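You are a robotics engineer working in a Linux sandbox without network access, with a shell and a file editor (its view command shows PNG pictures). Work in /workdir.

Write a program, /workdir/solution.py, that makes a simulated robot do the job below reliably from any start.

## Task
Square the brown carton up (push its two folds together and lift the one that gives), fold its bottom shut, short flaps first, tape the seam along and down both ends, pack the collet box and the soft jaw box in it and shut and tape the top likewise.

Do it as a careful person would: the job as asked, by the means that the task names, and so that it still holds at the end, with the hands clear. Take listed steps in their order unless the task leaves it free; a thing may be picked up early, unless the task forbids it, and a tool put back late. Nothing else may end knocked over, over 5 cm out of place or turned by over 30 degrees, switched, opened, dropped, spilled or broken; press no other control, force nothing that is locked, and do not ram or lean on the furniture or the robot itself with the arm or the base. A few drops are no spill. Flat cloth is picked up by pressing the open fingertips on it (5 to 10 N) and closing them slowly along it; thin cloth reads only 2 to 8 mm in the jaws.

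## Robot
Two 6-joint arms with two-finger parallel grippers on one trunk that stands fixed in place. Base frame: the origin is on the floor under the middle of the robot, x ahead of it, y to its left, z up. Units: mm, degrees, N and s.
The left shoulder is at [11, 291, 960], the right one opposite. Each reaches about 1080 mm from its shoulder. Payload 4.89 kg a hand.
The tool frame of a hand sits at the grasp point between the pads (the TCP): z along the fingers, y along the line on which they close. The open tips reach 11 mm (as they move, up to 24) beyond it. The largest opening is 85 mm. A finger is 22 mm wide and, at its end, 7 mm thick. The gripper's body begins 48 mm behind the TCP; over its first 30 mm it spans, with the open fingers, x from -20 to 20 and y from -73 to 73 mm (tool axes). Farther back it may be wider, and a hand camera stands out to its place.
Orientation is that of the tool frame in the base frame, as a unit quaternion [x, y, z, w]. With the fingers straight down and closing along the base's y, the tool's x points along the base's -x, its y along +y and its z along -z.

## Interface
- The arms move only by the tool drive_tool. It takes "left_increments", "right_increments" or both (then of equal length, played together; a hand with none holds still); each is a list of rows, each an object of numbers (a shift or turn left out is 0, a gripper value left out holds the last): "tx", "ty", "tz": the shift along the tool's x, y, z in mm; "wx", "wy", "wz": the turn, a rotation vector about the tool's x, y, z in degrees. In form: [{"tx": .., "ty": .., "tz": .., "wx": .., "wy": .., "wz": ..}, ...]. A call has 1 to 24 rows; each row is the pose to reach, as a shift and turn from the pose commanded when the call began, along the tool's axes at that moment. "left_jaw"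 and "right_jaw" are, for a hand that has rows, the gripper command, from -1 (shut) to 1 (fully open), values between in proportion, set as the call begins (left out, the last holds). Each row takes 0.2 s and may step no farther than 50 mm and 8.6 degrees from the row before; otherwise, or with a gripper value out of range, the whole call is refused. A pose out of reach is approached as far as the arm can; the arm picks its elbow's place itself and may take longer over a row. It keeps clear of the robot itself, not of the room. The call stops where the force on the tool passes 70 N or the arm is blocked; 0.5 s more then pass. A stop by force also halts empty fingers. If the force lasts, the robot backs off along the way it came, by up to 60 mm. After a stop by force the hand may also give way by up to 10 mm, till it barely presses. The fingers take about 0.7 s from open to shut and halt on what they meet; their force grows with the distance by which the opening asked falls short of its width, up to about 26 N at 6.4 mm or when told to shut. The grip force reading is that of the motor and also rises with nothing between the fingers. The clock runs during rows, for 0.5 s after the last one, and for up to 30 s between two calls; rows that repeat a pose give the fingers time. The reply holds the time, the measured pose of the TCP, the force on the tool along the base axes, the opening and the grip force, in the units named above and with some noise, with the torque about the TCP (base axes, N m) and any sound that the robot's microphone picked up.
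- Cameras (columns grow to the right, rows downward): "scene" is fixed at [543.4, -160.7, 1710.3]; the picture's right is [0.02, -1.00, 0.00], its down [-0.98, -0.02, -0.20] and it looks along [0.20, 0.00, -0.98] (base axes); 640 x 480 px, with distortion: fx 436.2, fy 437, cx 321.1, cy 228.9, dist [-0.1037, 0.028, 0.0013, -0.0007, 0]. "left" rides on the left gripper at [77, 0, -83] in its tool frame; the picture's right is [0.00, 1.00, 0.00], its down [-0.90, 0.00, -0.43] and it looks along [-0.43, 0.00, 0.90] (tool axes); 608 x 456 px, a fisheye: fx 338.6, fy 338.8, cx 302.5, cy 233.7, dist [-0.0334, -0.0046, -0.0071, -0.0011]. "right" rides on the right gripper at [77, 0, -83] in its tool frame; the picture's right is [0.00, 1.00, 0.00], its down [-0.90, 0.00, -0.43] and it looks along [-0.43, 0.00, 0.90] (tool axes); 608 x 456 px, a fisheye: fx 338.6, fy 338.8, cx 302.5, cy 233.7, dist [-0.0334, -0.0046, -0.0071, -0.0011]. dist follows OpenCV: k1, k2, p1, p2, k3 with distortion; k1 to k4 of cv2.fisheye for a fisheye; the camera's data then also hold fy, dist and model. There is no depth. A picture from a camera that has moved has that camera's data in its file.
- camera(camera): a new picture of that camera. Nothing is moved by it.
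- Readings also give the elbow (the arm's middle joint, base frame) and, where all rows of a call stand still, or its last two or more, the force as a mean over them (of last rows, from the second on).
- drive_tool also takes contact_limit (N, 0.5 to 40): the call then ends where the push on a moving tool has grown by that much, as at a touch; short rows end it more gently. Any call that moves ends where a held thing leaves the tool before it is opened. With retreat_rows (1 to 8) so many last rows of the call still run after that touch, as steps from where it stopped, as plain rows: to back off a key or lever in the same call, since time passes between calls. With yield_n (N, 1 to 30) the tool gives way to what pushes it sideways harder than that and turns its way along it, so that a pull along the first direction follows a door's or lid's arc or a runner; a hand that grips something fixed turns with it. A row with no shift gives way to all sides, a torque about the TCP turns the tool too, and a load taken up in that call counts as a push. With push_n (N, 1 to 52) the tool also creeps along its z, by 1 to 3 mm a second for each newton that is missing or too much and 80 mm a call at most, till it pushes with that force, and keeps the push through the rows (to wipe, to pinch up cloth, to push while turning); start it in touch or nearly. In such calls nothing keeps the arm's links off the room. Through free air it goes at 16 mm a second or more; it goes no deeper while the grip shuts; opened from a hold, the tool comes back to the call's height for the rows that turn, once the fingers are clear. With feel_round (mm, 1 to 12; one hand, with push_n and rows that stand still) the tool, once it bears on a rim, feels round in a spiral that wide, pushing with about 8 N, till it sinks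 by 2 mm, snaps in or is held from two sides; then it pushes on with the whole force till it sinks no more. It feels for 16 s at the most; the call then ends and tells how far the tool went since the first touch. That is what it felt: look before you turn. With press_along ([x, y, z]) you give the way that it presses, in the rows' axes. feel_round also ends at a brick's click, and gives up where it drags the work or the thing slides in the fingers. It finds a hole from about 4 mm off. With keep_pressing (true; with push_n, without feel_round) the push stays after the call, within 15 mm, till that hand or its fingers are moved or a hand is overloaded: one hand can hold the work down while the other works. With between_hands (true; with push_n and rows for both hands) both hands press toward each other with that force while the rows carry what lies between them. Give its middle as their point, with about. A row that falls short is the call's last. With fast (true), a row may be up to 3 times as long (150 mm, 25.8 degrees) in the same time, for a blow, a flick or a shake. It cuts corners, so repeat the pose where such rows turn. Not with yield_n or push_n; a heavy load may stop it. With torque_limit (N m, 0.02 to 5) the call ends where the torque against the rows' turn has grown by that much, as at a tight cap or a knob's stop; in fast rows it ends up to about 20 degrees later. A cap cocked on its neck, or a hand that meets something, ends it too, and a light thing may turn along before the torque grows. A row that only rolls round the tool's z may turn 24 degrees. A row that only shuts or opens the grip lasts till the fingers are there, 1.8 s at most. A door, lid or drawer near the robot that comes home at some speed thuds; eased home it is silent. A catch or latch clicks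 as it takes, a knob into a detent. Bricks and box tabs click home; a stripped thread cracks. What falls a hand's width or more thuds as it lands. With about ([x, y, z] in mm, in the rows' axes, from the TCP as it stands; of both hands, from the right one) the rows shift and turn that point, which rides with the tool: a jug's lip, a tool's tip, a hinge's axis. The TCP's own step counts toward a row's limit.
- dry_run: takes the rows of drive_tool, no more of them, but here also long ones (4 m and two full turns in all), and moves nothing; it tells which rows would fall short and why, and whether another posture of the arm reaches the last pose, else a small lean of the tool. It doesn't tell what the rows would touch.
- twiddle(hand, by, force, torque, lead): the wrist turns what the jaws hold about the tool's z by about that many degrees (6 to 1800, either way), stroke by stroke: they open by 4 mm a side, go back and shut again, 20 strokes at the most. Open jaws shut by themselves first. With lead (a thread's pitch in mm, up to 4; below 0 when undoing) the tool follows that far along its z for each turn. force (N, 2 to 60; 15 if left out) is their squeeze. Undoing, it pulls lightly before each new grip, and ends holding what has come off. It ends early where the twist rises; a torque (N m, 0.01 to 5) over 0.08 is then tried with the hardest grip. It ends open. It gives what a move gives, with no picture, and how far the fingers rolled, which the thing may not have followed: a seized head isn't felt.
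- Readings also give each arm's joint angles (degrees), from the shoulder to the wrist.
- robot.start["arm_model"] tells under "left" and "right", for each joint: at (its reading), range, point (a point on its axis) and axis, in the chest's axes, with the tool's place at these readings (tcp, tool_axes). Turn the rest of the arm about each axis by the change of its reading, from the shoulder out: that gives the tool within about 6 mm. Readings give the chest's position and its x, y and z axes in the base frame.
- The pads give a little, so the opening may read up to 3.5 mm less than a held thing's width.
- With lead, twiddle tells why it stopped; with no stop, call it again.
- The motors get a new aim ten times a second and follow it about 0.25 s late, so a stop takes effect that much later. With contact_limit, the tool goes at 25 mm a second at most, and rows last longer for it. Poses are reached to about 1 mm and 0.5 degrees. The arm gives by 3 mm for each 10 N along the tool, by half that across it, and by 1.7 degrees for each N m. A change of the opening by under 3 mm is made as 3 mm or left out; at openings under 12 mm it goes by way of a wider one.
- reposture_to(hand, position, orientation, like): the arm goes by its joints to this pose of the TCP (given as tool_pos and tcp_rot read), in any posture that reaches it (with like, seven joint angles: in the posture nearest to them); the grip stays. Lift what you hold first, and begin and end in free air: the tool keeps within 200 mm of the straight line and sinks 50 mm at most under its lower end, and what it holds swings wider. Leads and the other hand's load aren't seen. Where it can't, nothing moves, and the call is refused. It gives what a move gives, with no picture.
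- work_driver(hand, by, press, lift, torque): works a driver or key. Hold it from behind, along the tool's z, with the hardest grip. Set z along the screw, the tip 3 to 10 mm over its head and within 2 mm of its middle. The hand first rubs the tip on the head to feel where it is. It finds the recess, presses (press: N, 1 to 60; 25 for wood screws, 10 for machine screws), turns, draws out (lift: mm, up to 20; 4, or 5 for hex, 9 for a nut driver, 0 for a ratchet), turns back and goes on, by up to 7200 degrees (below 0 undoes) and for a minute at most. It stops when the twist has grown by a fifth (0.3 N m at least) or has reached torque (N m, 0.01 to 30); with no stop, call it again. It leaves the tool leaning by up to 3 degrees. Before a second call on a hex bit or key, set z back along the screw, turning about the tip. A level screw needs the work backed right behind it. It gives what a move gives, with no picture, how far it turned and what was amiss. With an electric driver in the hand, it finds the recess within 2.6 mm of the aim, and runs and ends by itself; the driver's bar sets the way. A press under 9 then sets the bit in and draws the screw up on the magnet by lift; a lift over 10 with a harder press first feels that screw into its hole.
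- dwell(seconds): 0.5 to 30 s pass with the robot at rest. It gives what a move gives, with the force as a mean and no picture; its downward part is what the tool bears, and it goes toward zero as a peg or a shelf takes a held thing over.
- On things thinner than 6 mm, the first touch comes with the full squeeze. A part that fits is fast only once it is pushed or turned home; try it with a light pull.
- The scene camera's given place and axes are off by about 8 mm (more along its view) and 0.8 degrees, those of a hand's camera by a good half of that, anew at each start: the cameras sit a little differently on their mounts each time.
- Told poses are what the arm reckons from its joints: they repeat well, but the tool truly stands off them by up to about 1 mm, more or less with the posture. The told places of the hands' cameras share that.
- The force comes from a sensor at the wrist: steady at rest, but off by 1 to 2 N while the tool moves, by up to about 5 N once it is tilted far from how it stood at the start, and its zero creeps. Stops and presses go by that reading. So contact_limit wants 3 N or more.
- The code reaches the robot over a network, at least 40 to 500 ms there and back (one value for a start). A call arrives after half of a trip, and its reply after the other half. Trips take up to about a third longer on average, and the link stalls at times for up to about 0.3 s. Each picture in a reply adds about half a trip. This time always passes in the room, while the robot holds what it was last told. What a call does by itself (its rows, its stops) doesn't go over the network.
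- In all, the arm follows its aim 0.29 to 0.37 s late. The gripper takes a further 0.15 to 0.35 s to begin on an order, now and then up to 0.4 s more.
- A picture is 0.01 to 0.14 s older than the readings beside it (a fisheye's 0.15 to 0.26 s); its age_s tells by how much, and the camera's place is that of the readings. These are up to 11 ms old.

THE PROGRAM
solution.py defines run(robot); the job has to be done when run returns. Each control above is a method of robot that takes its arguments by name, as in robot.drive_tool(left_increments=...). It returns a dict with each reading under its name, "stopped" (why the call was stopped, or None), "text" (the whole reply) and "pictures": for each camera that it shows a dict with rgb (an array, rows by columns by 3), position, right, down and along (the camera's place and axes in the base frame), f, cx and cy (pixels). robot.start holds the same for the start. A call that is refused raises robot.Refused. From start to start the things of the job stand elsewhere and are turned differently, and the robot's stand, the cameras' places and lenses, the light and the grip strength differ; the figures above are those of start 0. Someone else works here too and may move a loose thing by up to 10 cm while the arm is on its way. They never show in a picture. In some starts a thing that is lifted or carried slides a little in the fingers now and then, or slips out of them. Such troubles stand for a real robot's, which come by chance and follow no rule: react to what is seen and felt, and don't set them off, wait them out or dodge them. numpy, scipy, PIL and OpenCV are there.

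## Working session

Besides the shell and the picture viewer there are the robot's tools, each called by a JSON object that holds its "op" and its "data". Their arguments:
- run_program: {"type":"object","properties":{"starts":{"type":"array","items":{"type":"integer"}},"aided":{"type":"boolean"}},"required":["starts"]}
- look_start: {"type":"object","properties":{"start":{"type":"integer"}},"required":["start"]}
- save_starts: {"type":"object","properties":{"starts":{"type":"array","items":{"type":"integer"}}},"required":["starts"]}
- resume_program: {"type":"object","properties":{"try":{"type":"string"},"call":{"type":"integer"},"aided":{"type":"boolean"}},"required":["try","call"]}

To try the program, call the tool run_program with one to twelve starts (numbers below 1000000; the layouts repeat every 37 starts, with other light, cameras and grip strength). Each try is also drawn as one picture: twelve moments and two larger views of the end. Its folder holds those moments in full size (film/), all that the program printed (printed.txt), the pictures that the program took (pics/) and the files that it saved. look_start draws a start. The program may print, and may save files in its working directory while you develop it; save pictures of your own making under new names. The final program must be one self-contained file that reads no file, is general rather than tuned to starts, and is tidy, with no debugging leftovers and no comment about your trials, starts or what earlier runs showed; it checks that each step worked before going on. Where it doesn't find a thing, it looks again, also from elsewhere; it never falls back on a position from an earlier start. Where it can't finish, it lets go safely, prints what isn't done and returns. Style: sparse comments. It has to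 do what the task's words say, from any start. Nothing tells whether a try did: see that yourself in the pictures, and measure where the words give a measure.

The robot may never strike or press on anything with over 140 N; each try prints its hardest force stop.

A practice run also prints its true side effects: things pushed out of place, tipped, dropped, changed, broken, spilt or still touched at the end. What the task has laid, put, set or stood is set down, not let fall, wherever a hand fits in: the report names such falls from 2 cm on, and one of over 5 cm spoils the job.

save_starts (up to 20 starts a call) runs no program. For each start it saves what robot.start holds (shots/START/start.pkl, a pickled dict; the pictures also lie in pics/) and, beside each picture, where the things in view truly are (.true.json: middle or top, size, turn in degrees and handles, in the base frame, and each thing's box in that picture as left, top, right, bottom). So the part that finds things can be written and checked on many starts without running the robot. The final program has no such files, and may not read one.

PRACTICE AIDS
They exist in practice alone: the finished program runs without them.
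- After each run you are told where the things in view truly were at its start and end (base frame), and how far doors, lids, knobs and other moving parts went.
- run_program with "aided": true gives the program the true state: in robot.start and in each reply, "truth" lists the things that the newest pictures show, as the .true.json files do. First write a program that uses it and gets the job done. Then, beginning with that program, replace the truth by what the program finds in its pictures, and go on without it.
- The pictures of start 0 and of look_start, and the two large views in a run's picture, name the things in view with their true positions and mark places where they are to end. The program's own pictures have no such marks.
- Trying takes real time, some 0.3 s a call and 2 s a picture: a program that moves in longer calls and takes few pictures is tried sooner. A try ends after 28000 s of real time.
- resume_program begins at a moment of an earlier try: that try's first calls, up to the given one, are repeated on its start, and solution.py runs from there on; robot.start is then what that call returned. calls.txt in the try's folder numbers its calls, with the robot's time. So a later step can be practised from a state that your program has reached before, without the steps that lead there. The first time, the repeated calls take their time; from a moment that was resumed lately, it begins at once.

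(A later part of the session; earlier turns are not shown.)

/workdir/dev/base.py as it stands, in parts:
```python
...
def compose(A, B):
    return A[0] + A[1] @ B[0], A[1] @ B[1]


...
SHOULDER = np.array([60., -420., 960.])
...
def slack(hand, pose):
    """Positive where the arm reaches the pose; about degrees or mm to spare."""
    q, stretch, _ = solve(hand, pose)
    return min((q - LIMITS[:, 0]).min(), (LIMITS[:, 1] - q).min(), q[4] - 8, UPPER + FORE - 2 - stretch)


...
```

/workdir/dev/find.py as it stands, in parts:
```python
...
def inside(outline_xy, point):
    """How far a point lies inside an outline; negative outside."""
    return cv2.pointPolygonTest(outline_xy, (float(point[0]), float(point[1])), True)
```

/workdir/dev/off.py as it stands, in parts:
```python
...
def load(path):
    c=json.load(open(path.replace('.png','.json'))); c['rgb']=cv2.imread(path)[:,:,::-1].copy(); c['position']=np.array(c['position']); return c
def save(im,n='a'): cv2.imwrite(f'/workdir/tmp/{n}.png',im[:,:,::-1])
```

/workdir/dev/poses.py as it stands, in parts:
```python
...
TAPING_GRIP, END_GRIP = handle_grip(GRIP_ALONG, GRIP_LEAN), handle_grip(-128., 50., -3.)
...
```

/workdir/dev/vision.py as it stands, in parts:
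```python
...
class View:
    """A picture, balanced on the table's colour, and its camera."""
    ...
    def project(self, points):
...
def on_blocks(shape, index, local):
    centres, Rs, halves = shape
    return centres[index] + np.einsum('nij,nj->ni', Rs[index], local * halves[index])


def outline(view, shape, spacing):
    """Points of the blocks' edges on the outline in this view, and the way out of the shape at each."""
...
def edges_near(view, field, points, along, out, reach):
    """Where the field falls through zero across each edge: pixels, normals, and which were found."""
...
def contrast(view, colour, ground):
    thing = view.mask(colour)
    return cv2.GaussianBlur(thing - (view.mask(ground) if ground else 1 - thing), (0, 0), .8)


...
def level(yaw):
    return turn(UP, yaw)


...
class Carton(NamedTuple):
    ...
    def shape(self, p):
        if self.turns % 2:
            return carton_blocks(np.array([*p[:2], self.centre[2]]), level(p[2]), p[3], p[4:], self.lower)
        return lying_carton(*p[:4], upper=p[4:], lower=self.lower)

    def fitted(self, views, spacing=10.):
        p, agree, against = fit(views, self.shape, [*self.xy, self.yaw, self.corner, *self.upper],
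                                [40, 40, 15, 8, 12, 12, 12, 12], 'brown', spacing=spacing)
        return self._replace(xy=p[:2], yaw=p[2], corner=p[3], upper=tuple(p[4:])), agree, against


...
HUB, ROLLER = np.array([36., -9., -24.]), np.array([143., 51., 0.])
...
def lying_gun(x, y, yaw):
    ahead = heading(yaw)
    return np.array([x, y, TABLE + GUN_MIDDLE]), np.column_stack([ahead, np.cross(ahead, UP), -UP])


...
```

```bash
cd /workdir; cat tmp/col.py; cat dev/off.py; cat dev/mock.py | head -100; ls runs | tail -20; ls shots | wc -l
```

```text
exec(open('/workdir/dev/off.py').read())
rows={}
for run in sorted(glob.glob('/workdir/runs/04[35]_*')):
    st=pickle.load(open(run+'/s1.pkl','rb')); n=st['calls']; c=Carton(*st['carton'])
    for p in sorted(glob.glob(run+'/pics/*.png')):
        k,cam=os.path.basename(p)[:-4].split('_')[:2]
        if int(k)>n+4 or int(k)==0: continue
        v=View(cam,load(p),st['mounts'])
        G={name:level_grid(np.array([*b[0][:2],TABLE+b[1][2]]),level(b[0][2]),40,20,2) for name,b in st['boxes'].items()}
        G['carton']=level_grid(np.array([*c.xy,TABLE+10]),level(c.yaw),60,40,4)
        G['hub']=level_grid(compose(lying_gun(*st['gun']),(HUB,np.eye(3)))[0],np.eye(3),18,18,2)
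        for name,g in G.items():
            if not v.shows(g).all(): continue
            h=v.sample(v.hsv,g).reshape(-1,3).copy(); h[:,0]=(h[:,0]+60)%360-60
            m=np.median(h,0)
            exp={'carton':(15,60),'hub':(-30,20),'collet box':(100,185),'soft jaw box':(35,100)}[name]
            if exp[0]<m[0]<exp[1] and m[1]>.12 and m[2]>.25 and np.percentile(h[:,0],85)<exp[1]: rows.setdefault((name,'scene' if cam=='scene' else 'hand'),[]).append((*np.percentile(h[:,0],[20,80]),*np.percentile(h[:,1],[25,80])*100,m[2]*100,int(run.split('start')[1])))
for k,r in sorted(rows.items()):
    r=np.array(r); print(k,len(r),'hue lo',np.sort(r[:,0])[[0,2]],'hi',np.sort(r[:,1])[[-3,-1]],'sat lo',np.sort(r[:,2])[[0,2]],'hi',np.sort(r[:,3])[[-3,-1]],'val',r[:,4].min().round(),r[:,4].max().round())
r=np.array(rows['soft jaw box','hand']); print(r[np.argsort(r[:,2])][::4,[0,1,2,5]].round().tolist())
r=np.array(rows['carton','hand']); print(r[np.argsort(-r[:,1])][:8].round().tolist())
import pickle,glob,os,sys,json
for f in ('base.py','vision.py','find.py','poses.py','job.py','dbg.py','body.py'): exec(open('/workdir/dev/'+f).read())
def LOG(*a): pass
def SAY(*a): pass
def load(path):
    c=json.load(open(path.replace('.png','.json'))); c['rgb']=cv2.imread(path)[:,:,::-1].copy(); c['position']=np.array(c['position']); return c
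def save(im,n='a'): cv2.imwrite(f'/workdir/tmp/{n}.png',im[:,:,::-1])
exec(open('/workdir/dev/off.py').read())
def keep(*a): pass
def DEBUG(*a): pass
def tape_shows(*a): return True
LAY=pickle.load(open('/workdir/tmp/lay3.pkl','rb'))
class Any(float):
    def __lt__(s,o): return False
    def __gt__(s,o): return True
class Fake:
    Refused=KeyError
    def __init__(s):
        s.P={h:HOME[h] for h in HANDS}; s.log=[]; s.tag=''; s.w={'left':85,'right':85}; s.start=s.rd(); s.calls=0; s.t=0; s.job=None
    def rd(s):
        d={'stopped':None,'clock':0,'pictures':{k:None for k in ('scene',)+HANDS}}
        for h in HANDS:
            d[h+'_tool_pos']=s.P[h][0]; d[h+'_tcp_rot']=Rotation.from_matrix(s.P[h][1]).as_quat(); d[h+'_force']=[0,0,0]; d[h+'_width']=s.w[h]
        return d
    def dwell(s,seconds): s.t+=seconds; s.calls+=1; return s.rd()
    def camera(s,camera): s.calls+=1; return s.rd()
    def drive_tool(s,**k):
        P0=dict(s.P); n=max(len(k.get(h+'_increments',[])) for h in HANDS); s.calls+=1; s.t+=.2*n+.8
        import inspect
        fs=[f.function for f in inspect.stack(0)[1:][::-1]]
        tag='/'.join(f for f in fs if f in Job.__dict__ or f in Taping.__dict__ and f not in('move','run'))
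        for h in HANDS:
            if h+'_jaw' in k: s.w[h]=max((k[h+'_jaw']+1)*42.5,22 if h=='right' else 3.5 if 'tuck' in fs else 50)
        stop=None
        if 'contact_limit' in k and ('bear_on_end' in fs or 'slide_flat' in fs): n=max(n-2,1); stop='as much as was asked'
        for i in range(n):
            for h in HANDS:
                if h+'_increments' in k:
                    r=k[h+'_increments'][i]
                    s.P[h]=compose(P0[h],(np.array([r['tx'],r['ty'],r['tz']]),Rotation.from_rotvec([r['wx'],r['wy'],r['wz']],degrees=True).as_matrix()))
            s.log.append((tag,dict(s.P),s.job.holding,{n:b for n,b in s.job.boxes.items() if n not in s.job.packed}))
        return dict(s.rd(),stopped=stop)
Arms.force=lambda s,h: SIDES[h]*heading(-55)*20
Taping.roller=lambda s,_r=Taping.roller: (lambda r: np.array([np.sign(r[0])*115,r[1],r[2]]) if 100<abs(r[0])<120 else r)(_r(s))
class MJ(Job):
    holding=False
    def view(s,c): return None
    def see_carton(s,hands=HANDS,others=()): s.end_views(hands,max(g.top for g in [s.carton,*others])+45); return []
    def see_gun(s): s.view_from('right', above('right', s.gun, 200, 200))
    def see_box(s,name): s.view_from('left', above('left', s.boxes[name][0], 225, 170))
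    def see_grip(s): s.gun_grip=TAPING_GRIP; s.holding=True; return True
    def leave_handle(s): s.holding=False; Job.leave_handle(s)
    def see_flat(s): s.view_from('right', above('right', s.carton.xy, 225, 230))
    def see_inside(s):
        s.view_from('left', above('left', s.carton.xy, s.carton.yaw - 90, 260)); s.packed[list(BOXES)[len(s.packed)]]=np.array([-60,-10])
    def calibrate(s):
        for hand, yaws in (('left', (135, 225, 315)), ('right', (225, 135, 45))):
            for yaw in yaws: s.view_from(hand, above(hand, s.carton.xy, yaw, 190))
            s.go_home(hand)
LEAF=pickle.load(open('/workdir/tmp/leaf.pkl','rb')); del LAY[10]
def make(k):
    l=LAY[k]; r=Fake(); j=MJ(r); r.job=j; j.k=k
    j.table,j.leaflet,j.gun,j.spot=l['table'],l['leaflet'],l['gun'].copy(),l['spot']
    c,yaw=l['lay']['brown carton']; j.carton=Carton(np.array(c[:2])+heading(yaw)[:2]*WIDE,yaw)
    j.boxes={n:(np.array([*l['lay'][n][0][:2],l['lay'][n][1]]),BOXES[n][1]) for n in BOXES}
    j.spot=j.work_spot()
    return r,j
def leafdist(k,B):
    c,yaw=LEAF[k]; q=(B[:,:3]-[c[0],c[1],TABLE])@level(yaw)
    y=np.abs(q[:,1]); z=q[:,2]; A=np.array([96.5,0]); D=np.array([-96.5,265]); P=np.column_stack([y,z])
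    t=np.clip((P-A)@D/(D@D),0,1); d=np.linalg.norm(P-A-t[:,None]*D,axis=1)*np.sign((P-A)@np.array([265,96.5]))
    e=np.abs(q[:,0])-210
    return np.where(e>0,np.hypot(np.maximum(d,0),e),d)-B[:,3], 160-q[:,1]-B[:,3]
def report(r,j,out):
    for tag,P,held,boxes in r.log:
        B={h:balls(h,P[h]) for h in HANDS}; d=out.setdefault(tag,{})
        def m(k,x,i=None):
            if x<d.get(k,(999,))[0]: d[k]=(round(x),j.k,i)
        m('sL',slack('left',P['left'])); m('sR',slack('right',P['right'])); g=gap(B['left'],B['right']); m('gap',g[0],tuple(map(int,g[1])))
        A=np.vstack([B['left'],B['right']])
        if held:
            G=gun_balls(compose(P['right'],inverse(TAPING_GRIP))); g=gap(G,B['left']); m('gun',g[0],tuple(map(int,g[1]))); A=np.vstack([A,G])
        z=A[:,2]-A[:,3]-TABLE; z[[37,75]]=999; m('z',z.min(),int(z.argmin()))
        if 'box' not in tag and 'put_in' not in tag and 'see_inside' not in tag and not tag.startswith('pack/see'):
            for (x,y,yaw),size in boxes.values():
                q=np.abs((A[:,:3]-[x,y,TABLE+size[2]/2])@level(yaw))-size/2; e=np.linalg.norm(np.maximum(q,0),axis=1)-A[:,3]; m('box',e.min(),int(e.argmin()))
        if j.k in LEAF:
            l,w=leafdist(j.k,A); m('leaf',l.min(),int(l.argmin())); m('wall',w.min(),int(w.argmin()))
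LIM=dict(box=25,sL=6,sR=6,gap=45,gun=25,z=15,leaf=25,wall=30)
def show(out):
    for t,d in out.items():
        bad={k:x for k,x in d.items() if x[0]<LIM[k]}
        if bad: print(t,bad)
def whole(ks):
    out={}
    for k in ks:
        r,j=make(k)
        try:
            j.calibrate(); j.make_room(); j.square(); j.stand_up()
            j.fold_bottom(); j.tape(); j.turn_over(); j.pack(); j.fold_top(); j.tape(); j.finish()
        except Trouble as e: print(k,'TROUBLE',e)
        report(r,j,out)
    print(r.calls,round(r.t)); show(out)
043_start100
043_start103
043_start110
043_start60
044_start100
044_start103
044_start110
044_start60
045_start137
045_start200
045_start201
045_start202
045_start203
045_start204
045_start205
045_start207
045_start209
045_start210
045_start212
045_start97
37
```

```bash
cd /workdir; for s in 137 203; do echo == $s; grep -v "^  \[" runs/045_start$s/log.txt | tail -32 | cut -c1-230; done
```

```text
== 137
  pinched 3.5 t822 L [-0.3 -0.5 -0.2] R [-0.7  1.1  2.1] btf=-26 ftf=-24 lw=88 c=[672, -56, 792] y=-46 t=90
carton t846 n361 3 [ 620.7 -107.6  -46.8   92.6  -25.7   86.3   33.2   86.2] 140 0.1 | true [ 622.  -106.5] btf=-26 ftf=34 ltf=87 lw=88 rtf=82 c=[672, -55, 792] y=-46 t=90
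  bent True t861 L [0.3 1.5 4. ] R [ 0.3 -3.3  5.2] btf=86 ftf=88 lw=88 c=[673, -54, 792] y=-46 t=90
carton t874 n372 3 [ 624.  -107.4  -45.8   94.5   50.    89.4   50.6   89.5] 198 0.07 | true [ 623.5 -106. ] btf=50 ftf=51 ltf=88 lw=88 rtf=88 c=[673, -54, 792] y=-46 t=90
== 9 tape call 372
gun t882 n375 [1011.5 -438.1   53.3] [1012.0, -439.0, 769.0] 54.0 
grip t904 n383 [-42.1  45.7   0.6   5.5] 35 0.1 {'yaw': 107.0, 'tilt': 105} 
  laid [ 0.8 -0.6  5.5] t914 L [-0.8 -0.2 -1. ] R [-1.   2.  -0.4] btf=50 ftf=51 ltf=88 lw=88 rtf=88 c=[673, -54, 792] y=-46 t=90
gun t926 n392 [1014.5 -435.2   52.8] [1015.0, -436.0, 769.0] 53.0 
grip t948 n400 [-42.3  24.6   0.9   4.1] 32 0.0 {'yaw': 135.0, 'tilt': 90} 
carton t951 n403 3 [ 624.3 -107.8  -45.7   94.    50.    89.9   50.7   89.5] 112 0.03 | true [ 623.5 -106. ] btf=50 ftf=51 ltf=88 lw=88 rtf=88 c=[673, -54, 792] y=-46 t=90
  STOP t 980.1 stopped in row 3 (left hand): the held thing left the tool; the comman
grip t986 n418 [-41.2  24.4   0.8   3.1] 30 0.0 {'yaw': -45.0, 'tilt': 90} 
grip t998 n423 [-41.8  24.3   0.8   2.4] 32 0.0 {'yaw': -45.0, 'tilt': 90} 
  MSG t 1013.6 heard snap
  STOP t 1020.5 stopped in row 22 (right hand): the held thing left the tool; the comm
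carton t1031 n441 3 [ 625.1 -107.7  -45.4   93.9   90.2   89.9   89.5   89.8] 94 0.18 | true [ 624.5 -106.5] lw=88 c=[674, -55, 792] y=-46 t=90
TROUBLE t1031 n441 the tape gun slipped out 
poor t1052 n451 [ 624.3 -105. ] -46.03 76 0.3 
carton t1052 n451 3 [ 624.3 -105.   -46.    92.    91.    89.8   88.7   89.8] 76 0.3 | true [ 624.5 -106.5] lw=88 c=[674, -55, 792] y=-46 t=90
poor t1060 n455 [ 625.  -105.8] -45.46 77 0.29 
carton t1060 n455 3 [ 625.  -105.8  -45.5   92.3   90.8   89.8   88.5   89.8] 82 0.3 | true [ 624.5 -106.5] lw=88 c=[674, -55, 792] y=-46 t=90
gun t1073 n458 [ 964.3 -315.6  123.1] [964.0, -315.0, 769.0] 124.0 
  MSG t 1076.3 right hand out of reach, approached as far as the arm can row 7 (row 7: joint 3 at its end (1 is at the shoulder); short by 8.0 mm and 6.0 degrees)
TROUBLE t1076 n459 the right arm fell short 
  MSG t 1080.6 right hand out of reach, approached as far as the arm can row 2 (row 2: joint 3 at its end (1 is at the shoulder); short by 11.0 mm and 0.0 degrees)
poor t1088 n467 [ 625.2 -106.2] -45.3 84 0.26 
carton t1088 n467 3 [ 625.2 -106.2  -45.3   92.8   91.1   89.8   88.6   89.8] 84 0.26 | true [ 624.5 -106.5] lw=88 c=[674, -55, 792] y=-46 t=90
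gun t1101 n470 [ 963.  -314.   122.9] [964.0, -315.0, 769.0] 124.0 
  MSG t 1104.5 right hand out of reach, approached as far as the arm can row 8 (row 8: joint 3 at its end (1 is at the shoulder); short by 9.0 mm and 6.0 degrees)
TROUBLE t1104 n471 the right arm fell short 
  MSG t 1108.8 right hand out of reach, approached as far as the arm can row 2 (row 2: joint 3 at its end (1 is at the shoulder); short by 11.0 mm and 0.0 degrees)
== 203
carton t760 n347 3 [617.1 -84.  -45.9  93.1 -27.3   1.5 -20.9  -4.6] 83 0.16 | true [617. -84.] btf=-27 ftf=-21 lw=88 c=[666, -31, 792] y=-45 t=90
inside t774 n352 {'collet box': array([-64., -16.])} 
soft jaw box t778 n355 (array([554.4, 184. ,  44.8]), array([90., 55., 40.])) [554.0, 184.0, 760.0] 
  STOP t 793.1 stopped in row 4 (left hand): the held thing left the tool; the comman
  took 0.0 t795 L [-1.4 -1.4  0.9] R [ 0.5  0.5 -2. ] btf=-27 ftf=-21 lw=88 c=[666, -31, 792] y=-45 t=90
soft jaw box t811 n368 (array([554.3, 182.7,  42.9]), array([90., 55., 40.])) [553.0, 182.0, 760.0] 
  took 55.2 t826 L [-0.6 -1.2 -2.6] R [ 1.   0.2 -1.6] btf=-27 ftf=-21 lw=88 c=[666, -31, 792] y=-45 t=90
  put [ 0.5  0.  -4.2] t846 L [ 0.1 -0.8  1.3] R [ 0.4  0.7 -1.2] btf=-27 ftf=-21 lw=88 c=[666, -31, 792] y=-45 t=90
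carton t858 n384 3 [617.3 -83.9 -46.   92.9 -27.9   1.5 -21.   -6.9] 83 0.16 | true [617. -84.] btf=-27 ftf=-21 lw=88 c=[666, -31, 792] y=-45 t=90
inside t871 n389 {'collet box': array([-64., -16.]), 'soft jaw box': array([10., 68.])} 
== 8 fold_top call 389
  bent True t889 L [ 0.5 -0.6  4.3] R [0.2 0.6 3.2] btf=-27 ftf=-21 ltf=116 lw=88 rtf=119 c=[666, -31, 792] y=-45 t=90
carton t902 n401 3 [616.9 -84.2 -46.   93.  -27.4  71.9 -21.7  70.9] 76 0.19 | true [617. -84.] btf=-27 ftf=-21 ltf=68 lw=88 rtf=70 c=[666, -31, 792] y=-45 t=90
  pinched 3.5 t917 L [-0.5  1.2  0.3] R [-0.4  0.5  2.8] btf=-27 ftf=-22 lw=88 c=[666, -31, 792] y=-45 t=90
carton t941 n416 3 [616.  -83.8 -46.2  92.7 -25.1  86.4  33.3  86.4] 147 0.04 | true [616.5 -83. ] btf=-27 ftf=34 ltf=88 lw=88 rtf=82 c=[666, -30, 792] y=-46 t=90
  bent True t957 L [0.2 2.1 3.3] R [-0.4 -3.   5.4] btf=87 ftf=87 lw=88 c=[666, -30, 792] y=-45 t=90
carton t970 n427 3 [617.  -81.9 -46.1  93.6  51.5  89.6  50.8  89.4] 164 0.0 | true [617.  -82.5] btf=50 ftf=51 lw=88 c=[666, -30, 792] y=-45 t=90
== 9 tape call 427
gun t977 n430 [1080.7 -247.8  167. ] [1082.0, -246.0, 769.0] 168.0 
  MSG t 979.0 right hand out of reach, approached as far as the arm can row 2 (row 2: joint 3 at its end (1 is at the shoulder); short by 4.0 mm and 1.0 degrees)
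TROUBLE t979 n431 the right arm fell short 
  MSG t 983.2 right hand out of reach, approached as far as the arm can row 2 (row 2: joint 3 at its end (1 is at the shoulder); short by 11.0 mm and 0.0 degrees)
carton t989 n438 3 [616.9 -81.9 -46.2  93.7  51.7  90.1  51.   89.9] 159 0.01 | true [617.  -82.5] btf=50 ftf=51 lw=88 c=[666, -30, 792] y=-45 t=90
gun t996 n441 [1080.2 -247.4  167.2] [1082.0, -246.0, 769.0] 168.0 
  MSG t 998.6 right hand out of reach, approached as far as the arm can row 3 (row 3: joint 3 at its end (1 is at the shoulder); short by 19.0 mm and 5.0 degrees)
TROUBLE t999 n442 the right arm fell short 
  MSG t 1002.9 right hand out of reach, approached as far as the arm can row 2 (row 2: joint 3 at its end (1 is at the shoulder); short by 11.0 mm and 0.0 degrees)
carton t1009 n449 3 [616.7 -81.7 -46.2  93.6  51.5  90.7  51.2  90.3] 161 0.01 | true [617.  -82.5] btf=50 ftf=51 lw=88 c=[666, -30, 792] y=-45 t=90
gun t1016 n452 [1080.  -247.1  167.2] [1082.0, -246.0, 769.0] 168.0 
  MSG t 1018.2 right hand out of reach, approached as far as the arm can row 3 (row 3: joint 3 at its end (1 is at the shoulder); short by 19.0 mm and 5.0 degrees)
TROUBLE t1018 n453 the right arm fell short 
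  MSG t 1022.4 right hand out of reach, approached as far as the arm can row 2 (row 2: joint 3 at its end (1 is at the shoulder); short by 11.0 mm and 0.0 degrees)
```

```bash
cd /workdir; ls runs/045_start203 runs/045_start203/film; ls runs/045_start203/pics | tail -8; cat dev/body.py; cat dev/x5.py; grep -h "STOP" runs/045_start*/log.txt | cut -c1-100 | sed 's/t [0-9.]*//' | sort | uniq -c | sort -rn | head -5; grep -c . runs/045_start203/printed.txt; cat runs/045_start203/printed.txt | tail
```

```text
runs/045_start203:
calls.txt
film
film.png
k000_taped.pkl
k001_taped.pkl
k002_inside.pkl
k003_inside.pkl
log.txt
pics
printed.txt
s0.pkl
s1.pkl
s2.pkl
s3.pkl
s4.pkl
s5.pkl
s6.pkl
s7.pkl
s8.pkl
s9.pkl
solution.py

runs/045_start203/film:
00_0s.png
01_34s.png
02_64s.png
03_123s.png
04_173s.png
05_240s.png
06_337s.png
07_466s.png
08_609s.png
09_758s.png
10_888s.png
11_1022s.png
496_right.json
496_right.png
503_left.json
503_left.png
504_right.json
504_right.png
507_right.json
507_right.png
def balls(hand, pose):
    """Spheres (x, y, z, radius) that cover the arm from the elbow on."""
    P = solve(hand, pose)[2]
    p, R = pose
    ahead = lambda a, b, by: b + unit(b - a) * by
    links = [(P[2], P[3], 45, 8), (P[0], P[1], 58, 7), (ahead(P[2], P[1], 15), P[2], 60, 4), (ahead(P[4], P[3], 20), P[3], 45, 2), (P[3], P[4], 42, 3),
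             (ahead(P[5], P[4], 20), P[5], 45, 4), (ahead(P[6], P[5], 20), p - R[:, 2] * 115, 45, 5)]
    out = [np.column_stack([np.linspace(a, b, n), np.full(n, r)]) for a, b, r, n in links]
    hand_balls = np.array([[77, 0, -88, 22], [-50, 0, -100, 25], [0, 40, -55, 24], [0, -40, -55, 24], [0, 0, -20, 22]])
    return np.vstack(out + [np.column_stack([p + hand_balls[:, :3] @ R.T, hand_balls[:, 3]])])
def gap(A, B):
    D = np.linalg.norm(A[:, None, :3] - B[None, :, :3], axis=2) - A[:, None, 3] - B[None, :, 3]
    return D.min(), np.unravel_index(D.argmin(), D.shape)
GUN_BALLS = np.array([[-140, 18, 0, 20], [-110, 18, 0, 20], [-80, 18, 0, 20], [-45, 18, 0, 20]] + [[35 + 30 * cosd(k), -10 + 30 * sind(k), 0, 36] for k in range(0, 360, 60)] + [[100, 30, 0, 32]], float)
def gun_balls(Gw): return np.column_stack([Gw[0] + GUN_BALLS[:, :3] @ Gw[1].T, GUN_BALLS[:, 3]])

def cycles(self):
    arms=self.arms
    for n in range(9):
        mode=('A','slow','fast')[n%3]
        for _ in range(3):
            self.see_gun()
            if self.gun_home is None: self.gun_home=self.gun
            grip = compose(lying_gun(*self.gun), TAPING_GRIP)
            if slack('right', grip) >= 10: break
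            self.slide_gun(self.within_reach(TAPING_GRIP, 25, [50, 50, 30]))
        arms.travel(TABLE + 130, jaws={'right': 70}, right=shifted(grip, UP * 50)); arms.tare('right')
        t0=np.array(arms.read['right_wrist_torque'])
        if not self.grip_handle(grip): log('no grip'); continue
        self.gun_grip=TAPING_GRIP
        gf=arms.read['right_gripper_force']; path=self.gun_path(grip)
        opts={'A':dict(step=35,twist=8),'slow':dict(step=15,twist=4),'fast':dict(step=60,twist=16,fast=True)}[mode]
        if mode=='fast': path=path[:1]+path[2:-1:2]+path[-1:]
        if n==1:
            arms.move(right=path[0],**opts); arms.wait(); 
            log('torque',(np.array(arms.read['right_wrist_torque'])-t0)@lying_gun(*self.gun)[1]*100,'force',arms.force('right'))
        ok=arms.move(right=path,carrying=['right'],**opts)
        arms.wait()
        if ok: self.see_grip()
        log('CYCLE',mode,ok,'gf',gf,'w',arms.width('right'),'lean',round(np.degrees(np.arcsin(self.gun_grip[1][0,2])),1),'x',round(self.gun_grip[0][0],1))
        self.lay_gun_down()
Job.make_room=cycles
     22   STOP  stopped in row 4 (right hand): the held thing left the tool; the comma
     17   STOP  stopped in row 3 (left hand): the held thing left the tool; the comman
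      4   STOP  stopped in row 3 (right hand): the held thing left the tool; the comma
      2   STOP  stopped in row 24 (right hand): the force on the tool passed its limit
      1   STOP  stopped in row 6 (right hand): the held thing left the tool; the comma
6
TROUBLE 196.5 the flat carton does not come to the work spot
TROUBLE 227.9 a move was stopped
TROUBLE 979.0 the right arm fell short
TROUBLE 998.6 the right arm fell short
TROUBLE 1018.2 the right arm fell short
GAVE UP in tape the right arm fell short
```

View /workdir/runs/045_start203/film/11_1022s.png

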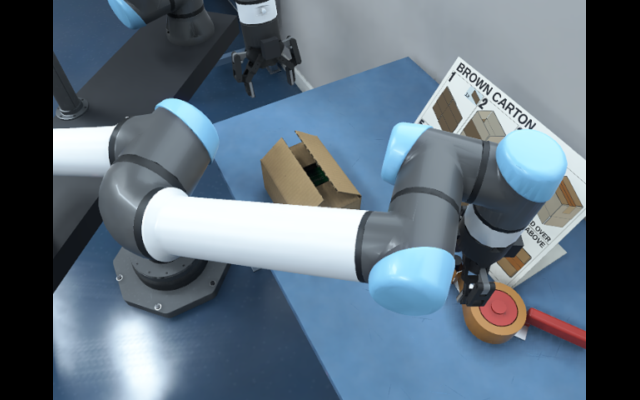

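View /workdir/runs/045_start203/pics/507_right.png

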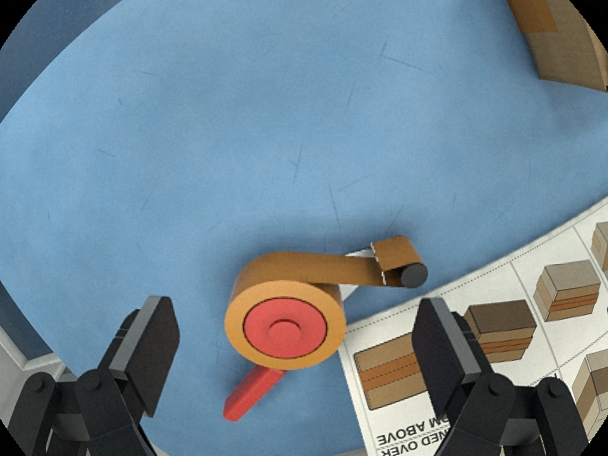

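```bash
cd /workdir; grep -n -B8 -A6 "row 6 (right" runs/045_start203/log.txt | cut -c1-200; grep -H "^grip\|STOP\|laid" runs/045_start*/log.txt | grep -v "row [34] (" | sed 's/runs.045_start//; s/.log.txt//' | cut -c1-90 | awk -F: '{print}' | grep -v "t[0-9]* n[0-9]* \[-4[0-9.]* *2[0-9]\." | grep -v "laid"
```

```text
137:  STOP t 341.1 stopped in row 6 (right hand): the held thing left the tool; the comma
137:grip t904 n383 [-42.1  45.7   0.6   5.5] 35 0.1 {'yaw': 107.0, 'tilt': 105} 
137:  STOP t 1020.5 stopped in row 22 (right hand): the held thing left the tool; the comm
200:  STOP t 487.7 stopped in row 1 (right hand): the held thing left the tool; the comma
201:grip t406 n167 [-43.   31.8   0.9  -0.6] 48 0.0 {'yaw': 125.0, 'tilt': 95} 
201:grip t444 n184 [-43.3  31.7   0.9  -2.1] 48 0.0 {'yaw': -38.0, 'tilt': 90} 
201:grip t458 n189 [-48.3  34.4   1.   -1.5] 48 0.0 {'yaw': -35.0, 'tilt': 91} 
201:grip t943 n375 [-42.7  50.3   0.7   1.7] 20 0.31 {'yaw': 105.0, 'tilt': 105} 
202:  STOP t 82.0 stopped in row 19 (left hand): the held thing left the tool; the comma
202:grip t341 n146 [-39.7  25.1   1.1   1.3] 42 0.0 {'yaw': 135.0, 'tilt': 90} 
203:  STOP t 227.9 stopped in row 24 (right hand): the force on the tool passed its limit
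203:  STOP t 556.7 stopped in row 17 (right hand): the held thing left the tool; the comm
204:grip t341 n149 [-39.6  25.4   0.9  -0.5] 36 0.0 {'yaw': 135.0, 'tilt': 90} 
204:grip t377 n166 [-39.9  25.    0.9  -1.6] 32 0.0 {'yaw': -39.0, 'tilt': 90} 
204:grip t834 n351 [-38.9  25.3   0.9  -0.6] 36 0.0 {'yaw': 135.0, 'tilt': 90} 
204:grip t870 n368 [-39.4  24.8   0.7  -1.4] 34 0.0 {'yaw': -46.0, 'tilt': 90} 
207:  STOP t 164.6 stopped in row 24 (right hand): the force on the tool passed its limit
```

```bash
cd /workdir; sed -n 1,3p runs/045_start137/calls.txt | cut -c1-300; show(){ awk -v a=$2 -v b=$3 '{t=$2+0; for(i=1;i<=4;i++) if($i ~ /^[0-9]+\.[0-9]/){t=$i+0;break} if(t>=a&&t<=b) print}' runs/$1/calls.txt | cut -c1-140; echo; }; show 045_start137 332 346; show 045_start137 1008 1024; show 045_start200 470 492;  show 045_start203 540 560; grep -n "STOP t 487.7" -B4 -A6 runs/045_start200/log.txt | cut -c1-170; grep -n "STOP t 341.1" -B2 -A6 runs/045_start137/log.txt | cut -c1-170;
```

```text
1 3.5 s drive_tool
2 3.7 s camera
3 8.6 s drive_tool
148 332.1 s drive_tool
149 333.9 s drive_tool
150 336.7 s drive_tool
151 339.2 s drive_tool
152 341.1 s drive_tool
153 343.2 s drive_tool
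154 344.6 s drive_tool

431 1008.5 s drive_tool
432 1010.0 s drive_tool
433 1013.6 s drive_tool
434 1015.1 s drive_tool
435 1020.5 s drive_tool
436 1022.7 s drive_tool

211 470.6 s drive_tool
212 471.7 s dwell
213 471.8 s camera
214 471.9 s camera
215 476.7 s drive_tool
216 479.6 s drive_tool
217 480.7 s dwell
218 483.1 s drive_tool
219 486.2 s drive_tool
220 487.7 s drive_tool
221 489.2 s drive_tool
222 491.0 s drive_tool

254 540.9 s drive_tool
255 542.4 s drive_tool
256 546.0 s drive_tool
257 547.5 s drive_tool
258 552.6 s drive_tool
259 556.7 s drive_tool
260 558.8 s drive_tool

68-taped  [38.9 38.8 38.5 37.9 37.4 26.7 26.4 27.3] 
69-== 6 turn_over call 214
70-  pinched t483 L [-15.5  -1.9   1.4] R [15.4  2.2  0. ] lw=88 c=[633, -63, 863] y=-37 t=90
71-  carried t486 L [-14.7   6.9  -0.9] R [16.1 -7.9  0.8] lw=88 c=[591, -33, 870] y=-72 t=90
72:  STOP t 487.7 stopped in row 1 (right hand): the held thing left the tool; the comma
73-carton t496 n227 1 [659.6 -10.5 -72.4  86.1  84.1  90.   86.8  90. ] 111 0.02 | true [659. -12.] lw=88 c=[590, -31, 861] y=-72 t=90
74-  pinched t508 L [-15.1  -1.5   1.2] R [14.   1.   0.7] lw=88 c=[590, -31, 862] y=-72 t=90
75-  carried t517 L [-13.1  -0.   -0.1] R [10.3 -0.6 -2.1] lw=88 c=[662, -9, 893] y=-71 t=180
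76-carton t526 n240 2 [663.1 -11.7 -71.4  92.1  -2.2   2.4   2.4   1.6] 133 0.04 | true [663.  -11.5] lw=88 c=[662, -9, 885] y=-71 t=180
77-  pinched t539 L [-14.4   1.1   1.5] R [15.6 -0.3 -0.8] lw=88 c=[663, -9, 885] y=-72 t=180
78-  carried t549 L [-12.9   0.6  -1.3] R [10.4 -1.5 -1.6] lw=88 c=[731, 12, 802] y=-73 t=92
38-== 5 tape call 144
39-gun t326 n147 [1003.4 -446.4   54.5] [1004.0, -447.0, 769.0] 55.0 
40:  STOP t 341.1 stopped in row 6 (right hand): the held thing left the tool; the comma
41-gun t352 n158 [1040.  -460.1   59.1] [1041.0, -460.0, 769.0] 60.0 
42-gun t380 n169 [1005.1 -446.2   53.9] [1005.0, -447.0, 769.0] 54.0 
43-grip t402 n177 [-41.4  24.6   1.    3.8] 30 0.0 {'yaw': 136.0, 'tilt': 89} 
44-carton t405 n180 1 [ 625.3 -107.4  -39.5   87.7   51.5   90.1   51.    89.7] 151 0.06 | true [ 625. -106.] bbf=51 fbf=51 lw=88 c=[578, -161, 861] y=-39 t=90
45-  [135 -46 135] [134.8  -0.1 -46.3] w22.1                                t414 L [ 1.1 -0.7  9.8] R [-0.5  1.8 -2.1] bbf=87 fbf=88 lw=88 c=[578, -161, 861] y=-39 t=90
46-  [102 -46 135] [113.5  -0.2 -46.5] w22.1                            rip t418 L [-3.7  0.3  6.5] R [-0.1  0.2 -0.9] bbf=84 fbf=84 lw=88 c=[577, -161, 861] y=-39 t=90
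```

```bash
cd /workdir; for s in 103 60 100 110; do echo $s; grep "STOP\|CYCLE\|^gun" runs/044_start$s/log.txt | cut -c1-110 | grep -A2 -B1 STOP; done; python3 - <<'E'
exec(open('/workdir/dev/off.py').read())
L=pickle.load(open('/workdir/tmp/lay3.pkl','rb'))
a,v=level(-45)[:2,:2].T
for k,l in sorted(L.items()):
    g=l['gun']; hub=compose(lying_gun(*g),(HUB,np.eye(3)))[0][:2]; sp=l['spot']
    print(k,g.round(),'hub d',round(np.linalg.norm(hub-SHOULDER[:2])),'rel spot',np.array([(hub-sp)@a,(hub-sp)@v]).round(),'in table',round(inside(l['table'],hub)),'leaf',round(-inside(l['leaflet'],hub)),'slack',round(slack('right',compose(lying_gun(*g),TAPING_GRIP))))
E
```

```text
103
60
100
110
0 [ 992. -356.   49.] hub d 954 rel spot [425.  56.] in table 254 leaf 245 slack 46
1 [1077. -381.   50.] hub d 1036 rel spot [503. 142.] in table 303 leaf 231 slack -19
2 [ 982. -185.   72.] hub d 964 rel spot [355. 107.] in table 261 leaf 218 slack 25
3 [1044. -442.   47.] hub d 1002 rel spot [524.   1.] in table 220 leaf 182 slack 14
4 [ 969. -341.   55.] hub d 929 rel spot [395.  58.] in table 250 leaf 197 slack 48
5 [1064. -456.   47.] hub d 1022 rel spot [548.   6.] in table 180 leaf 332 slack -8
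7 [1004. -383.   54.] hub d 961 rel spot [450.  74.] in table 271 leaf 182 slack 37
8 [ 971. -345.   62.] hub d 927 rel spot [396.  30.] in table 237 leaf 235 slack 45
9 [1011. -280.   58.] hub d 979 rel spot [380.  56.] in table 211 leaf 212 slack 32
10 [1140. -374.   34.] hub d 1107 rel spot [552. 129.] in table 247 leaf 282 slack -52
11 [1045. -271.   54.] hub d 1015 rel spot [399.  92.] in table 248 leaf 202 slack 8
13 [1073. -374.   71.] hub d 1020 rel spot [483.  63.] in table 232 leaf 191 slack -63
14 [1075. -278.   39.] hub d 1052 rel spot [436. 141.] in table 274 leaf 218 slack 6
15 [ 974. -245.   73.] hub d 940 rel spot [361.  83.] in table 277 leaf 210 slack 32
16 [1110. -343.   40.] hub d 1077 rel spot [506.  99.] in table 254 leaf 229 slack -30
17 [1007. -238.   54.] hub d 985 rel spot [359.  89.] in table 242 leaf 209 slack 37
18 [1118. -364.   35.] hub d 1085 rel spot [549. 190.] in table 140 leaf 143 slack -31
19 [ 953. -328.   67.] hub d 908 rel spot [368.  92.] in table 18 leaf 163 slack 47
20 [1001. -368.   55.] hub d 958 rel spot [436.  77.] in table 246 leaf 196 slack 38
21 [1115. -397.   53.] hub d 1071 rel spot [539. 103.] in table 269 leaf 280 slack -65
22 [1036. -296.   60.] hub d 999 rel spot [408.  97.] in table 279 leaf 183 slack 5
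23 [1089. -234.   45.] hub d 1071 rel spot [401. 211.] in table 255 leaf 173 slack -21
24 [1110. -342.   54.] hub d 1069 rel spot [496. 107.] in table 263 leaf 194 slack -59
25 [1040. -417.   54.] hub d 995 rel spot [500.  50.] in table 249 leaf 208 slack 7
26 [1008. -455.   54.] hub d 962 rel spot [504.  41.] in table 233 leaf 218 slack 31
27 [1097. -246.   57.] hub d 1070 rel spot [417. 155.] in table 274 leaf 151 slack -52
28 [1020. -360.   64.] hub d 972 rel spot [439.  38.] in table 257 leaf 187 slack 7
29 [1048. -283.   33.] hub d 1026 rel spot [423. 104.] in table 259 leaf 178 slack 32
30 [1059. -353.   50.] hub d 1020 rel spot [471.  85.] in table 291 leaf 268 slack 2
31 [1056. -505.   72.] hub d 999 rel spot [583.  -7.] in table 179 leaf 200 slack -72
32 [1137. -363.   37.] hub d 1104 rel spot [541. 134.] in table 272 leaf 235 slack -53
33 [1084. -348.   35.] hub d 1053 rel spot [494. 113.] in table 260 leaf 221 slack 5
34 [1087. -386.   28.] hub d 1056 rel spot [528.  73.] in table 255 leaf 253 slack 11
35 [1042. -342.   54.] hub d 1002 rel spot [448.  70.] in table 235 leaf 211 slack 10
36 [1104. -263.   74.] hub d 1063 rel spot [425.  87.] in table 236 leaf 219 slack -99
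```

```bash
cd /workdir; for s in 103 60 100 110; do echo $s; ls runs/044_start$s | head -20 | tr '\n' ' '; cat runs/044_start$s/log.txt runs/044_start$s/printed.txt 2>/dev/null | grep "STOP\|CYCLE\|^gun" | cut -c1-110 | grep -A2 -B1 STOP; done; grep -l "left the tool" runs/0[1-4]*/printed.txt | wc -l
```

```text
103
calls.txt film film.png log.txt pics printed.txt s0.pkl s1.pkl s2.pkl solution.py 60
calls.txt film film.png log.txt pics printed.txt s0.pkl s1.pkl s2.pkl solution.py 100
calls.txt film film.png log.txt pics printed.txt s0.pkl s1.pkl s2.pkl solution.py 110
calls.txt film film.png log.txt pics printed.txt s0.pkl s1.pkl s2.pkl solution.py 9
```

```bash
cd /workdir; cut -c1-120 runs/044_start103/log.txt | tail -48
```

```text
== 0 survey call 0
calibrate t56 n24 [ 772.3 -112.5  -25.3] 778 0.0 
survey t56 n24 [693.5 -36.5] [1045.1 -279.3   33.7] 
== 1 make_room call 24
gun t64 n27 [1043.5 -280.1   33.9] [1044.0, -282.0, 769.0] 33.0 
grip t91 n37 [-42.5  26.1   0.8   0.4] 38 0.0 {'yaw': 134.0, 'tilt': 90} 
CYCLE A True gf 20.7 w 22.1 lean 26.1 x -42.5
  laid [ 0.  0. -3.] t103 L [ 0.1  0.2 -0.1] R [-0.1  0.   2.5] lw=2 c=None y=None t=None
gun t117 n46 [1045.7 -277.5   34.6] [1046.0, -280.0, 769.0] 34.0 
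torque [-15.5 -21.6   5. ] force [-0.6  0.2 -4.5]
grip t151 n58 [-41.9  26.2   0.8   0.4] 40 0.0 {'yaw': 134.0, 'tilt': 90} 
CYCLE slow True gf 20.6 w 22.1 lean 26.2 x -41.9
  laid [ 0.  0. -3.] t163 L [ 0.1  0.3 -0.5] R [-1.4 -0.6  4.4] lw=2 c=None y=None t=None
gun t178 n67 [1047.8 -275.4   35.4] [1048.0, -277.0, 769.0] 35.0 
grip t202 n76 [-42.   26.1   0.8   0.5] 38 0.0 {'yaw': 134.0, 'tilt': 90} 
CYCLE fast True gf 20.1 w 22.1 lean 26.1 x -42.0
  laid [ 0.  0. -3.] t213 L [ 0.1  0.  -0.2] R [-1.8 -0.6  3.9] lw=2 c=None y=None t=None
gun t228 n85 [1050.1 -272.7   36.3] [1050.0, -275.0, 769.0] 36.0 
grip t255 n95 [-41.3  26.2   0.8   0.3] 38 0.0 {'yaw': 134.0, 'tilt': 90} 
CYCLE A True gf 21.7 w 22.1 lean 26.2 x -41.3
  laid [ 0.  0. -3.] t267 L [ 0.1 -0.  -0.7] R [0.2 1.1 2.3] lw=2 c=None y=None t=None
gun t281 n104 [1051.5 -269.9   37. ] [1051.0, -272.0, 769.0] 36.0 
grip t314 n115 [-48.6  42.5   0.7   2.3] 24 0.25 {'yaw': 115.0, 'tilt': 100} 
CYCLE slow True gf 20.8 w 22.1 lean 42.5 x -48.6
  laid [-0.7  0.   9.9] t325 L [ 0.3  0.1 -0.3] R [-0.9  0.  -1. ] lw=2 c=None y=None t=None
gun t338 n124 [1056.  -265.1   37.9] [1056.0, -267.0, 769.0] 37.0 
grip t362 n133 [-41.4  26.8   0.8   0.5] 40 0.0 {'yaw': 133.0, 'tilt': 91} 
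CYCLE fast True gf 21.2 w 22.1 lean 26.8 x -41.4
  laid [ 0.  0. -3.] t374 L [ 0.3  0.4 -0.3] R [-0.2 -0.2  2.7] lw=2 c=None y=None t=None
gun t388 n142 [1057.9 -262.3   38.6] [1058.0, -265.0, 769.0] 38.0 
grip t416 n152 [-42.3  25.7   0.9   0.3] 38 0.0 {'yaw': 135.0, 'tilt': 90} 
CYCLE A True gf 20.8 w 22.1 lean 25.7 x -42.3
  laid [ 0.  0. -3.] t427 L [0.2 0.1 0. ] R [0.4 0.1 3.9] lw=2 c=None y=None t=None
gun t442 n161 [1059.  -260.1   39.3] [1059.0, -262.0, 769.0] 39.0 
grip t473 n171 [-41.7  26.1   0.9   0.4] 36 0.0 {'yaw': 135.0, 'tilt': 90} 
CYCLE slow True gf 20.7 w 22.1 lean 26.1 x -41.7
  laid [ 0.  0. -3.] t485 L [ 0.4 -0.2 -0.6] R [-1.4 -0.1  4.8] lw=2 c=None y=None t=None
gun t499 n180 [1061.4 -257.5   39.9] [1061.0, -260.0, 769.0] 39.0 
grip t523 n189 [-42.4  26.1   0.8   0.5] 38 0.0 {'yaw': 134.0, 'tilt': 90} 
CYCLE fast True gf 20.8 w 22.1 lean 26.1 x -42.4
  laid [ 0.  0. -3.] t535 L [0.6 0.2 0. ] R [0.6 1.4 2.8] lw=2 c=None y=None t=None
== 2 square call 194
```

```bash
cd /workdir; python3 tmp/col.py 2>&1 | cut -c1-420; grep -v "^  \[" runs/045_start97/log.txt | tail -32 | cut -c1-150
```

```text
('carton', 'hand') 90 hue lo [33.9 34.8] hi [42.4 42.8] sat lo [28.2 29. ] hi [38.  39.6] val 62.0 80.0
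('carton', 'scene') 22 hue lo [34.5 35.4] hi [38.3 39.5] sat lo [32.2 32.7] hi [39.8 40. ] val 65.0 78.0
('collet box', 'hand') 48 hue lo [144.2 144.7] hi [150.7 154.7] sat lo [40.6 42.3] hi [74.1 74.8] val 66.0 83.0
('collet box', 'scene') 22 hue lo [143.4 143.5] hi [149.6 151. ] sat lo [47.9 48.7] hi [68.3 69.8] val 72.0 83.0
('hub', 'hand') 37 hue lo [1.  1.3] hi [3.2 3.5] sat lo [54.9 56.8] hi [69.8 71. ] val 63.0 95.0
('hub', 'scene') 17 hue lo [0.4 0.5] hi [2.4 3.3] sat lo [48.4 50.9] hi [64.4 65.3] val 70.0 84.0
('soft jaw box', 'hand') 32 hue lo [47.  47.5] hi [67.4 70.7] sat lo [36.2 40.9] hi [77.8 79.5] val 68.0 98.0
('soft jaw box', 'scene') 22 hue lo [46.8 47.7] hi [58.5 64. ] sat lo [50.5 61.4] hi [77.1 79.8] val 76.0 100.0
[[59.0, 67.0, 36.0, 212.0], [54.0, 60.0, 53.0, 200.0], [53.0, 57.0, 57.0, 100.0], [52.0, 55.0, 61.0, 202.0], [50.0, 52.0, 63.0, 60.0], [49.0, 50.0, 67.0, 201.0], [49.0, 50.0, 71.0, 97.0], [49.0, 50.0, 73.0, 60.0]]
[[41.0, 43.0, 29.0, 30.0, 66.0, 212.0], [41.0, 43.0, 28.0, 29.0, 62.0, 212.0], [41.0, 42.0, 29.0, 30.0, 63.0, 212.0], [40.0, 41.0, 31.0, 31.0, 67.0, 209.0], [39.0, 40.0, 30.0, 31.0, 69.0, 209.0], [39.0, 40.0, 31.0, 31.0, 66.0, 209.0], [39.0, 40.0, 32.0, 33.0, 66.0, 207.0], [39.0, 40.0, 35.0, 35.0, 68.0, 60.0]]
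== 0 survey call 0
calibrate t48 n24 [ 737.2 -116.4  -48.4] 775 0.0 
survey t48 n24 [672.3 -86. ] [1102.1 -232.5   47.1] 
== 1 make_room call 24
collet box t56 n27 (array([563.1,  67.9, 111.9]), array([105.,  48.,  36.])) [563.0, 67.0, 758.0] 
  took 0.0 t68 L [ 0.5 -0.5 -0.7] R [0.8 0.3 0.2] lw=2 c=[691, -64, 742] y=-49 t=0
collet box t82 n37 (array([543.7, 156.8, 111.3]), array([105.,  48.,  36.])) [545.0, 156.0, 758.0] 
collet box t97 n43 (array([544.8, 157.1, 111.3]), array([105.,  48.,  36.])) [545.0, 156.0, 758.0] 
collet box t112 n49 (array([545. , 157. , 111.3]), array([105.,  48.,  36.])) [545.0, 156.0, 758.0] 
TROUBLE t121 n52 the collet box could not be taken 
collet box t134 n59 (array([545. , 157. , 111.4]), array([105.,  48.,  36.])) [545.0, 156.0, 758.0] 
collet box t149 n65 (array([545.1, 157. , 111.3]), array([105.,  48.,  36.])) [545.0, 156.0, 758.0] 
collet box t164 n71 (array([544.8, 156.9, 111.3]), array([105.,  48.,  36.])) [545.0, 156.0, 758.0] 
collet box t179 n77 (array([544.9, 157. , 111.3]), array([105.,  48.,  36.])) [545.0, 156.0, 758.0] 
TROUBLE t188 n80 the collet box could not be taken 
collet box t202 n87 (array([544.7, 157.3, 111.4]), array([105.,  48.,  36.])) [545.0, 156.0, 758.0] 
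collet box t217 n93 (array([545. , 157. , 111.4]), array([105.,  48.,  36.])) [545.0, 156.0, 758.0] 
collet box t232 n99 (array([544.7, 157. , 111.3]), array([105.,  48.,  36.])) [545.0, 156.0, 758.0] 
collet box t247 n105 (array([544.8, 156.9, 111.3]), array([105.,  48.,  36.])) [545.0, 156.0, 758.0] 
TROUBLE t255 n108 the collet box could not be taken 
```

```bash
cd /workdir; grep -h "^carton\|^poor" runs/045_start*/log.txt | awk '{ for(i=1;i<=NF;i++) if($i=="|"||i==NF){ n=($i=="|")?i-1:i; if($n+0>0.17) print $0; break} }' | cut -c1-120 | head -40; cat > tmp/ov.py <<'E'
exec(open('/workdir/dev/off.py').read())
run,step,calls=sys.argv[1],sys.argv[2],sys.argv[3].split(',')
st=pickle.load(open(f'/workdir/runs/{run}/s{step}.pkl','rb')); c=Carton(*st['carton'])
if len(sys.argv)>4: c=c._replace(upper=eval(sys.argv[4]))
views=[View(os.path.basename(p)[:-4].split('_')[1],load(p),st['mounts']) for k in calls for p in glob.glob(f'/workdir/runs/{run}/pics/{int(k):03d}_*.png')]
c,ag,an=c.fitted(views); print(c,ag,an)
ims=[]
for v in views:
    sh=c.shape([*c.xy,c.yaw,c.corner,*c.upper]); i,l,al,out=outline(v,sh,10.); P=on_blocks(sh,i,l)
    q,n,ok,wrong=edges_near(v,contrast(v,'brown','table'),P,al,out,3); im=v.data['rgb'].copy()
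    for p,o,w in zip(v.project(P),ok,wrong): cv2.circle(im,tuple(int(x) for x in p),2,(255,0,0) if w else (0,255,0) if o else (255,255,0),-1)
    ims.append(im)
save(np.hstack(ims))
E
python3 tmp/ov.py 045_start137 9 450,451 "(90,90,90,90)"
```

```text
carton t761 n329 3 [ 621.3 -107.4  -46.5   92.6  -28.    -9.3  -23.2   -0.7] 94 0.18 | true [ 622. -108.] btf=-26 ftf=-2
carton t1031 n441 3 [ 625.1 -107.7  -45.4   93.9   90.2   89.9   89.5   89.8] 94 0.18 | true [ 624.5 -106.5] lw=88 c=[67
poor t1052 n451 [ 624.3 -105. ] -46.03 76 0.3 
carton t1052 n451 3 [ 624.3 -105.   -46.    92.    91.    89.8   88.7   89.8] 76 0.3 | true [ 624.5 -106.5] lw=88 c=[674
poor t1060 n455 [ 625.  -105.8] -45.46 77 0.29 
carton t1060 n455 3 [ 625.  -105.8  -45.5   92.3   90.8   89.8   88.5   89.8] 82 0.3 | true [ 624.5 -106.5] lw=88 c=[674
poor t1088 n467 [ 625.2 -106.2] -45.3 84 0.26 
carton t1088 n467 3 [ 625.2 -106.2  -45.3   92.8   91.1   89.8   88.6   89.8] 84 0.26 | true [ 624.5 -106.5] lw=88 c=[67
carton t665 n297 3 [666.8  -5.4 -45.5  92.9 -29.5   0.1 -20.6  -5.9] 97 0.18 | true [665.5  -7.5] btf=-27 ftf=-22 lw=88 
carton t729 n321 3 [666.5  -5.1 -45.5  93.  -29.3  -0.6 -20.8  -7.3] 97 0.18 | true [665.5  -7.5] btf=-27 ftf=-22 lw=88 
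carton t285 n124 1 [691.6 -42.9 -45.   91.9   1.2   0.2  -2.    2.4] 97 0.18 | true [691. -40.]  c=[640, -91, 861] y=-45
poor t575 n252 [689.1 -25.3] -45.19 90 0.22 
carton t575 n252 3 [689.1 -25.3 -45.2  92.  -27.4   3.3 -21.5  -2.4] 90 0.22 | true [688.5 -26. ] btf=-27 ftf=-23 lw=88 
carton t640 n273 3 [688.6 -26.  -45.8  93.2 -27.1  -0.2 -23.2  -5.5] 85 0.19 | true [688.5 -25.5] btf=-27 ftf=-23 lw=88 
carton t902 n401 3 [616.9 -84.2 -46.   93.  -27.4  71.9 -21.7  70.9] 76 0.19 | true [617. -84.] btf=-27 ftf=-21 ltf=68 l
poor t507 n218 [651.4 -80.8] -71.79 121 0.21 
carton t507 n218 2 [651.4 -80.8 -71.8  92.1  -2.7   5.2   1.8   2. ] 121 0.21 | true [653.  -78.5] lw=88 c=[652, -76, 88
poor t595 n254 [646.5 -83.5] -45.4 96 0.21 
carton t595 n254 3 [646.5 -83.5 -45.4  93.8 -23.8  -2.1 -27.1   0.3] 96 0.21 | true [646.  -83.5] btf=-22 ftf=-27 lw=88 
carton t664 n275 3 [646.3 -83.  -45.5  93.7 -23.5  -2.4 -27.2  -2.1] 99 0.18 | true [646.  -83.5] btf=-22 ftf=-27 lw=88 
poor t731 n299 [646.1 -83.2] -45.58 98 0.2 
carton t731 n299 3 [646.1 -83.2 -45.6  93.9 -23.8  -3.  -27.6  -1.5] 98 0.2 | true [646.  -83.5] btf=-22 ftf=-27 lw=88 c
carton t783 n316 3 [646.3 -85.3 -45.4  94.2 -21.9  70.9 -29.1  71.5] 105 0.2 | true [646.  -83.5] btf=-22 ftf=-27 ltf=70
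carton t828 n332 3 [645.8 -87.3 -45.6  93.9 -22.   86.8  33.4  86.5] 165 0.2 | true [644.5 -84.5] btf=-22 ftf=35 ltf=88 
carton t790 n346 3 [684.6 -46.  -45.6  92.5 -20.3  71.5 -27.6  73.9] 77 0.18 | true [685.5 -45.5] btf=-22 ftf=-27 ltf=68
Carton(xy=array([ 624. , -107.4]), yaw=np.float64(-45.76382817431839), turns=3, corner=np.float64(94.52322779913032), upper=(np.float64(90.0), np.float64(90.0), np.float64(90.0), np.float64(90.0)), lower=(np.float64(66.83004027562872), np.float64(90.05995637665623), np.float64(85.38360095816334), np.float64(89.74029354307928))) 0 1.0
numpy/_core/fromnumeric.py:3860: RuntimeWarning: Mean of empty slice.
  return _methods._mean(a, axis=axis, dtype=dtype,
numpy/_core/_methods.py:144: RuntimeWarning: invalid value encountered in scalar divide
  ret = ret.dtype.type(ret / rcount)
Traceback (most recent call last):
  File "/workdir/tmp/ov.py", line 10, in <module>
    q,n,ok,wrong=edges_near(v,contrast(v,'brown','table'),P,al,out,3); im=v.data['rgb'].copy()
                 ~~~~~~~~~~^^^^^^^^^^^^^^^^^^^^^^^^^^^^^^^^^^^^^^^^^^
  File "<string>", line 126, in edges_near
  File "<string>", line 68, in pixels
cv2.error: OpenCV(4.12.0) /io/opencv/modules/imgproc/src/imgwarp.cpp:1703: error: (-215:Assertion failed) !_map1.empty() in function 'remap'
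```

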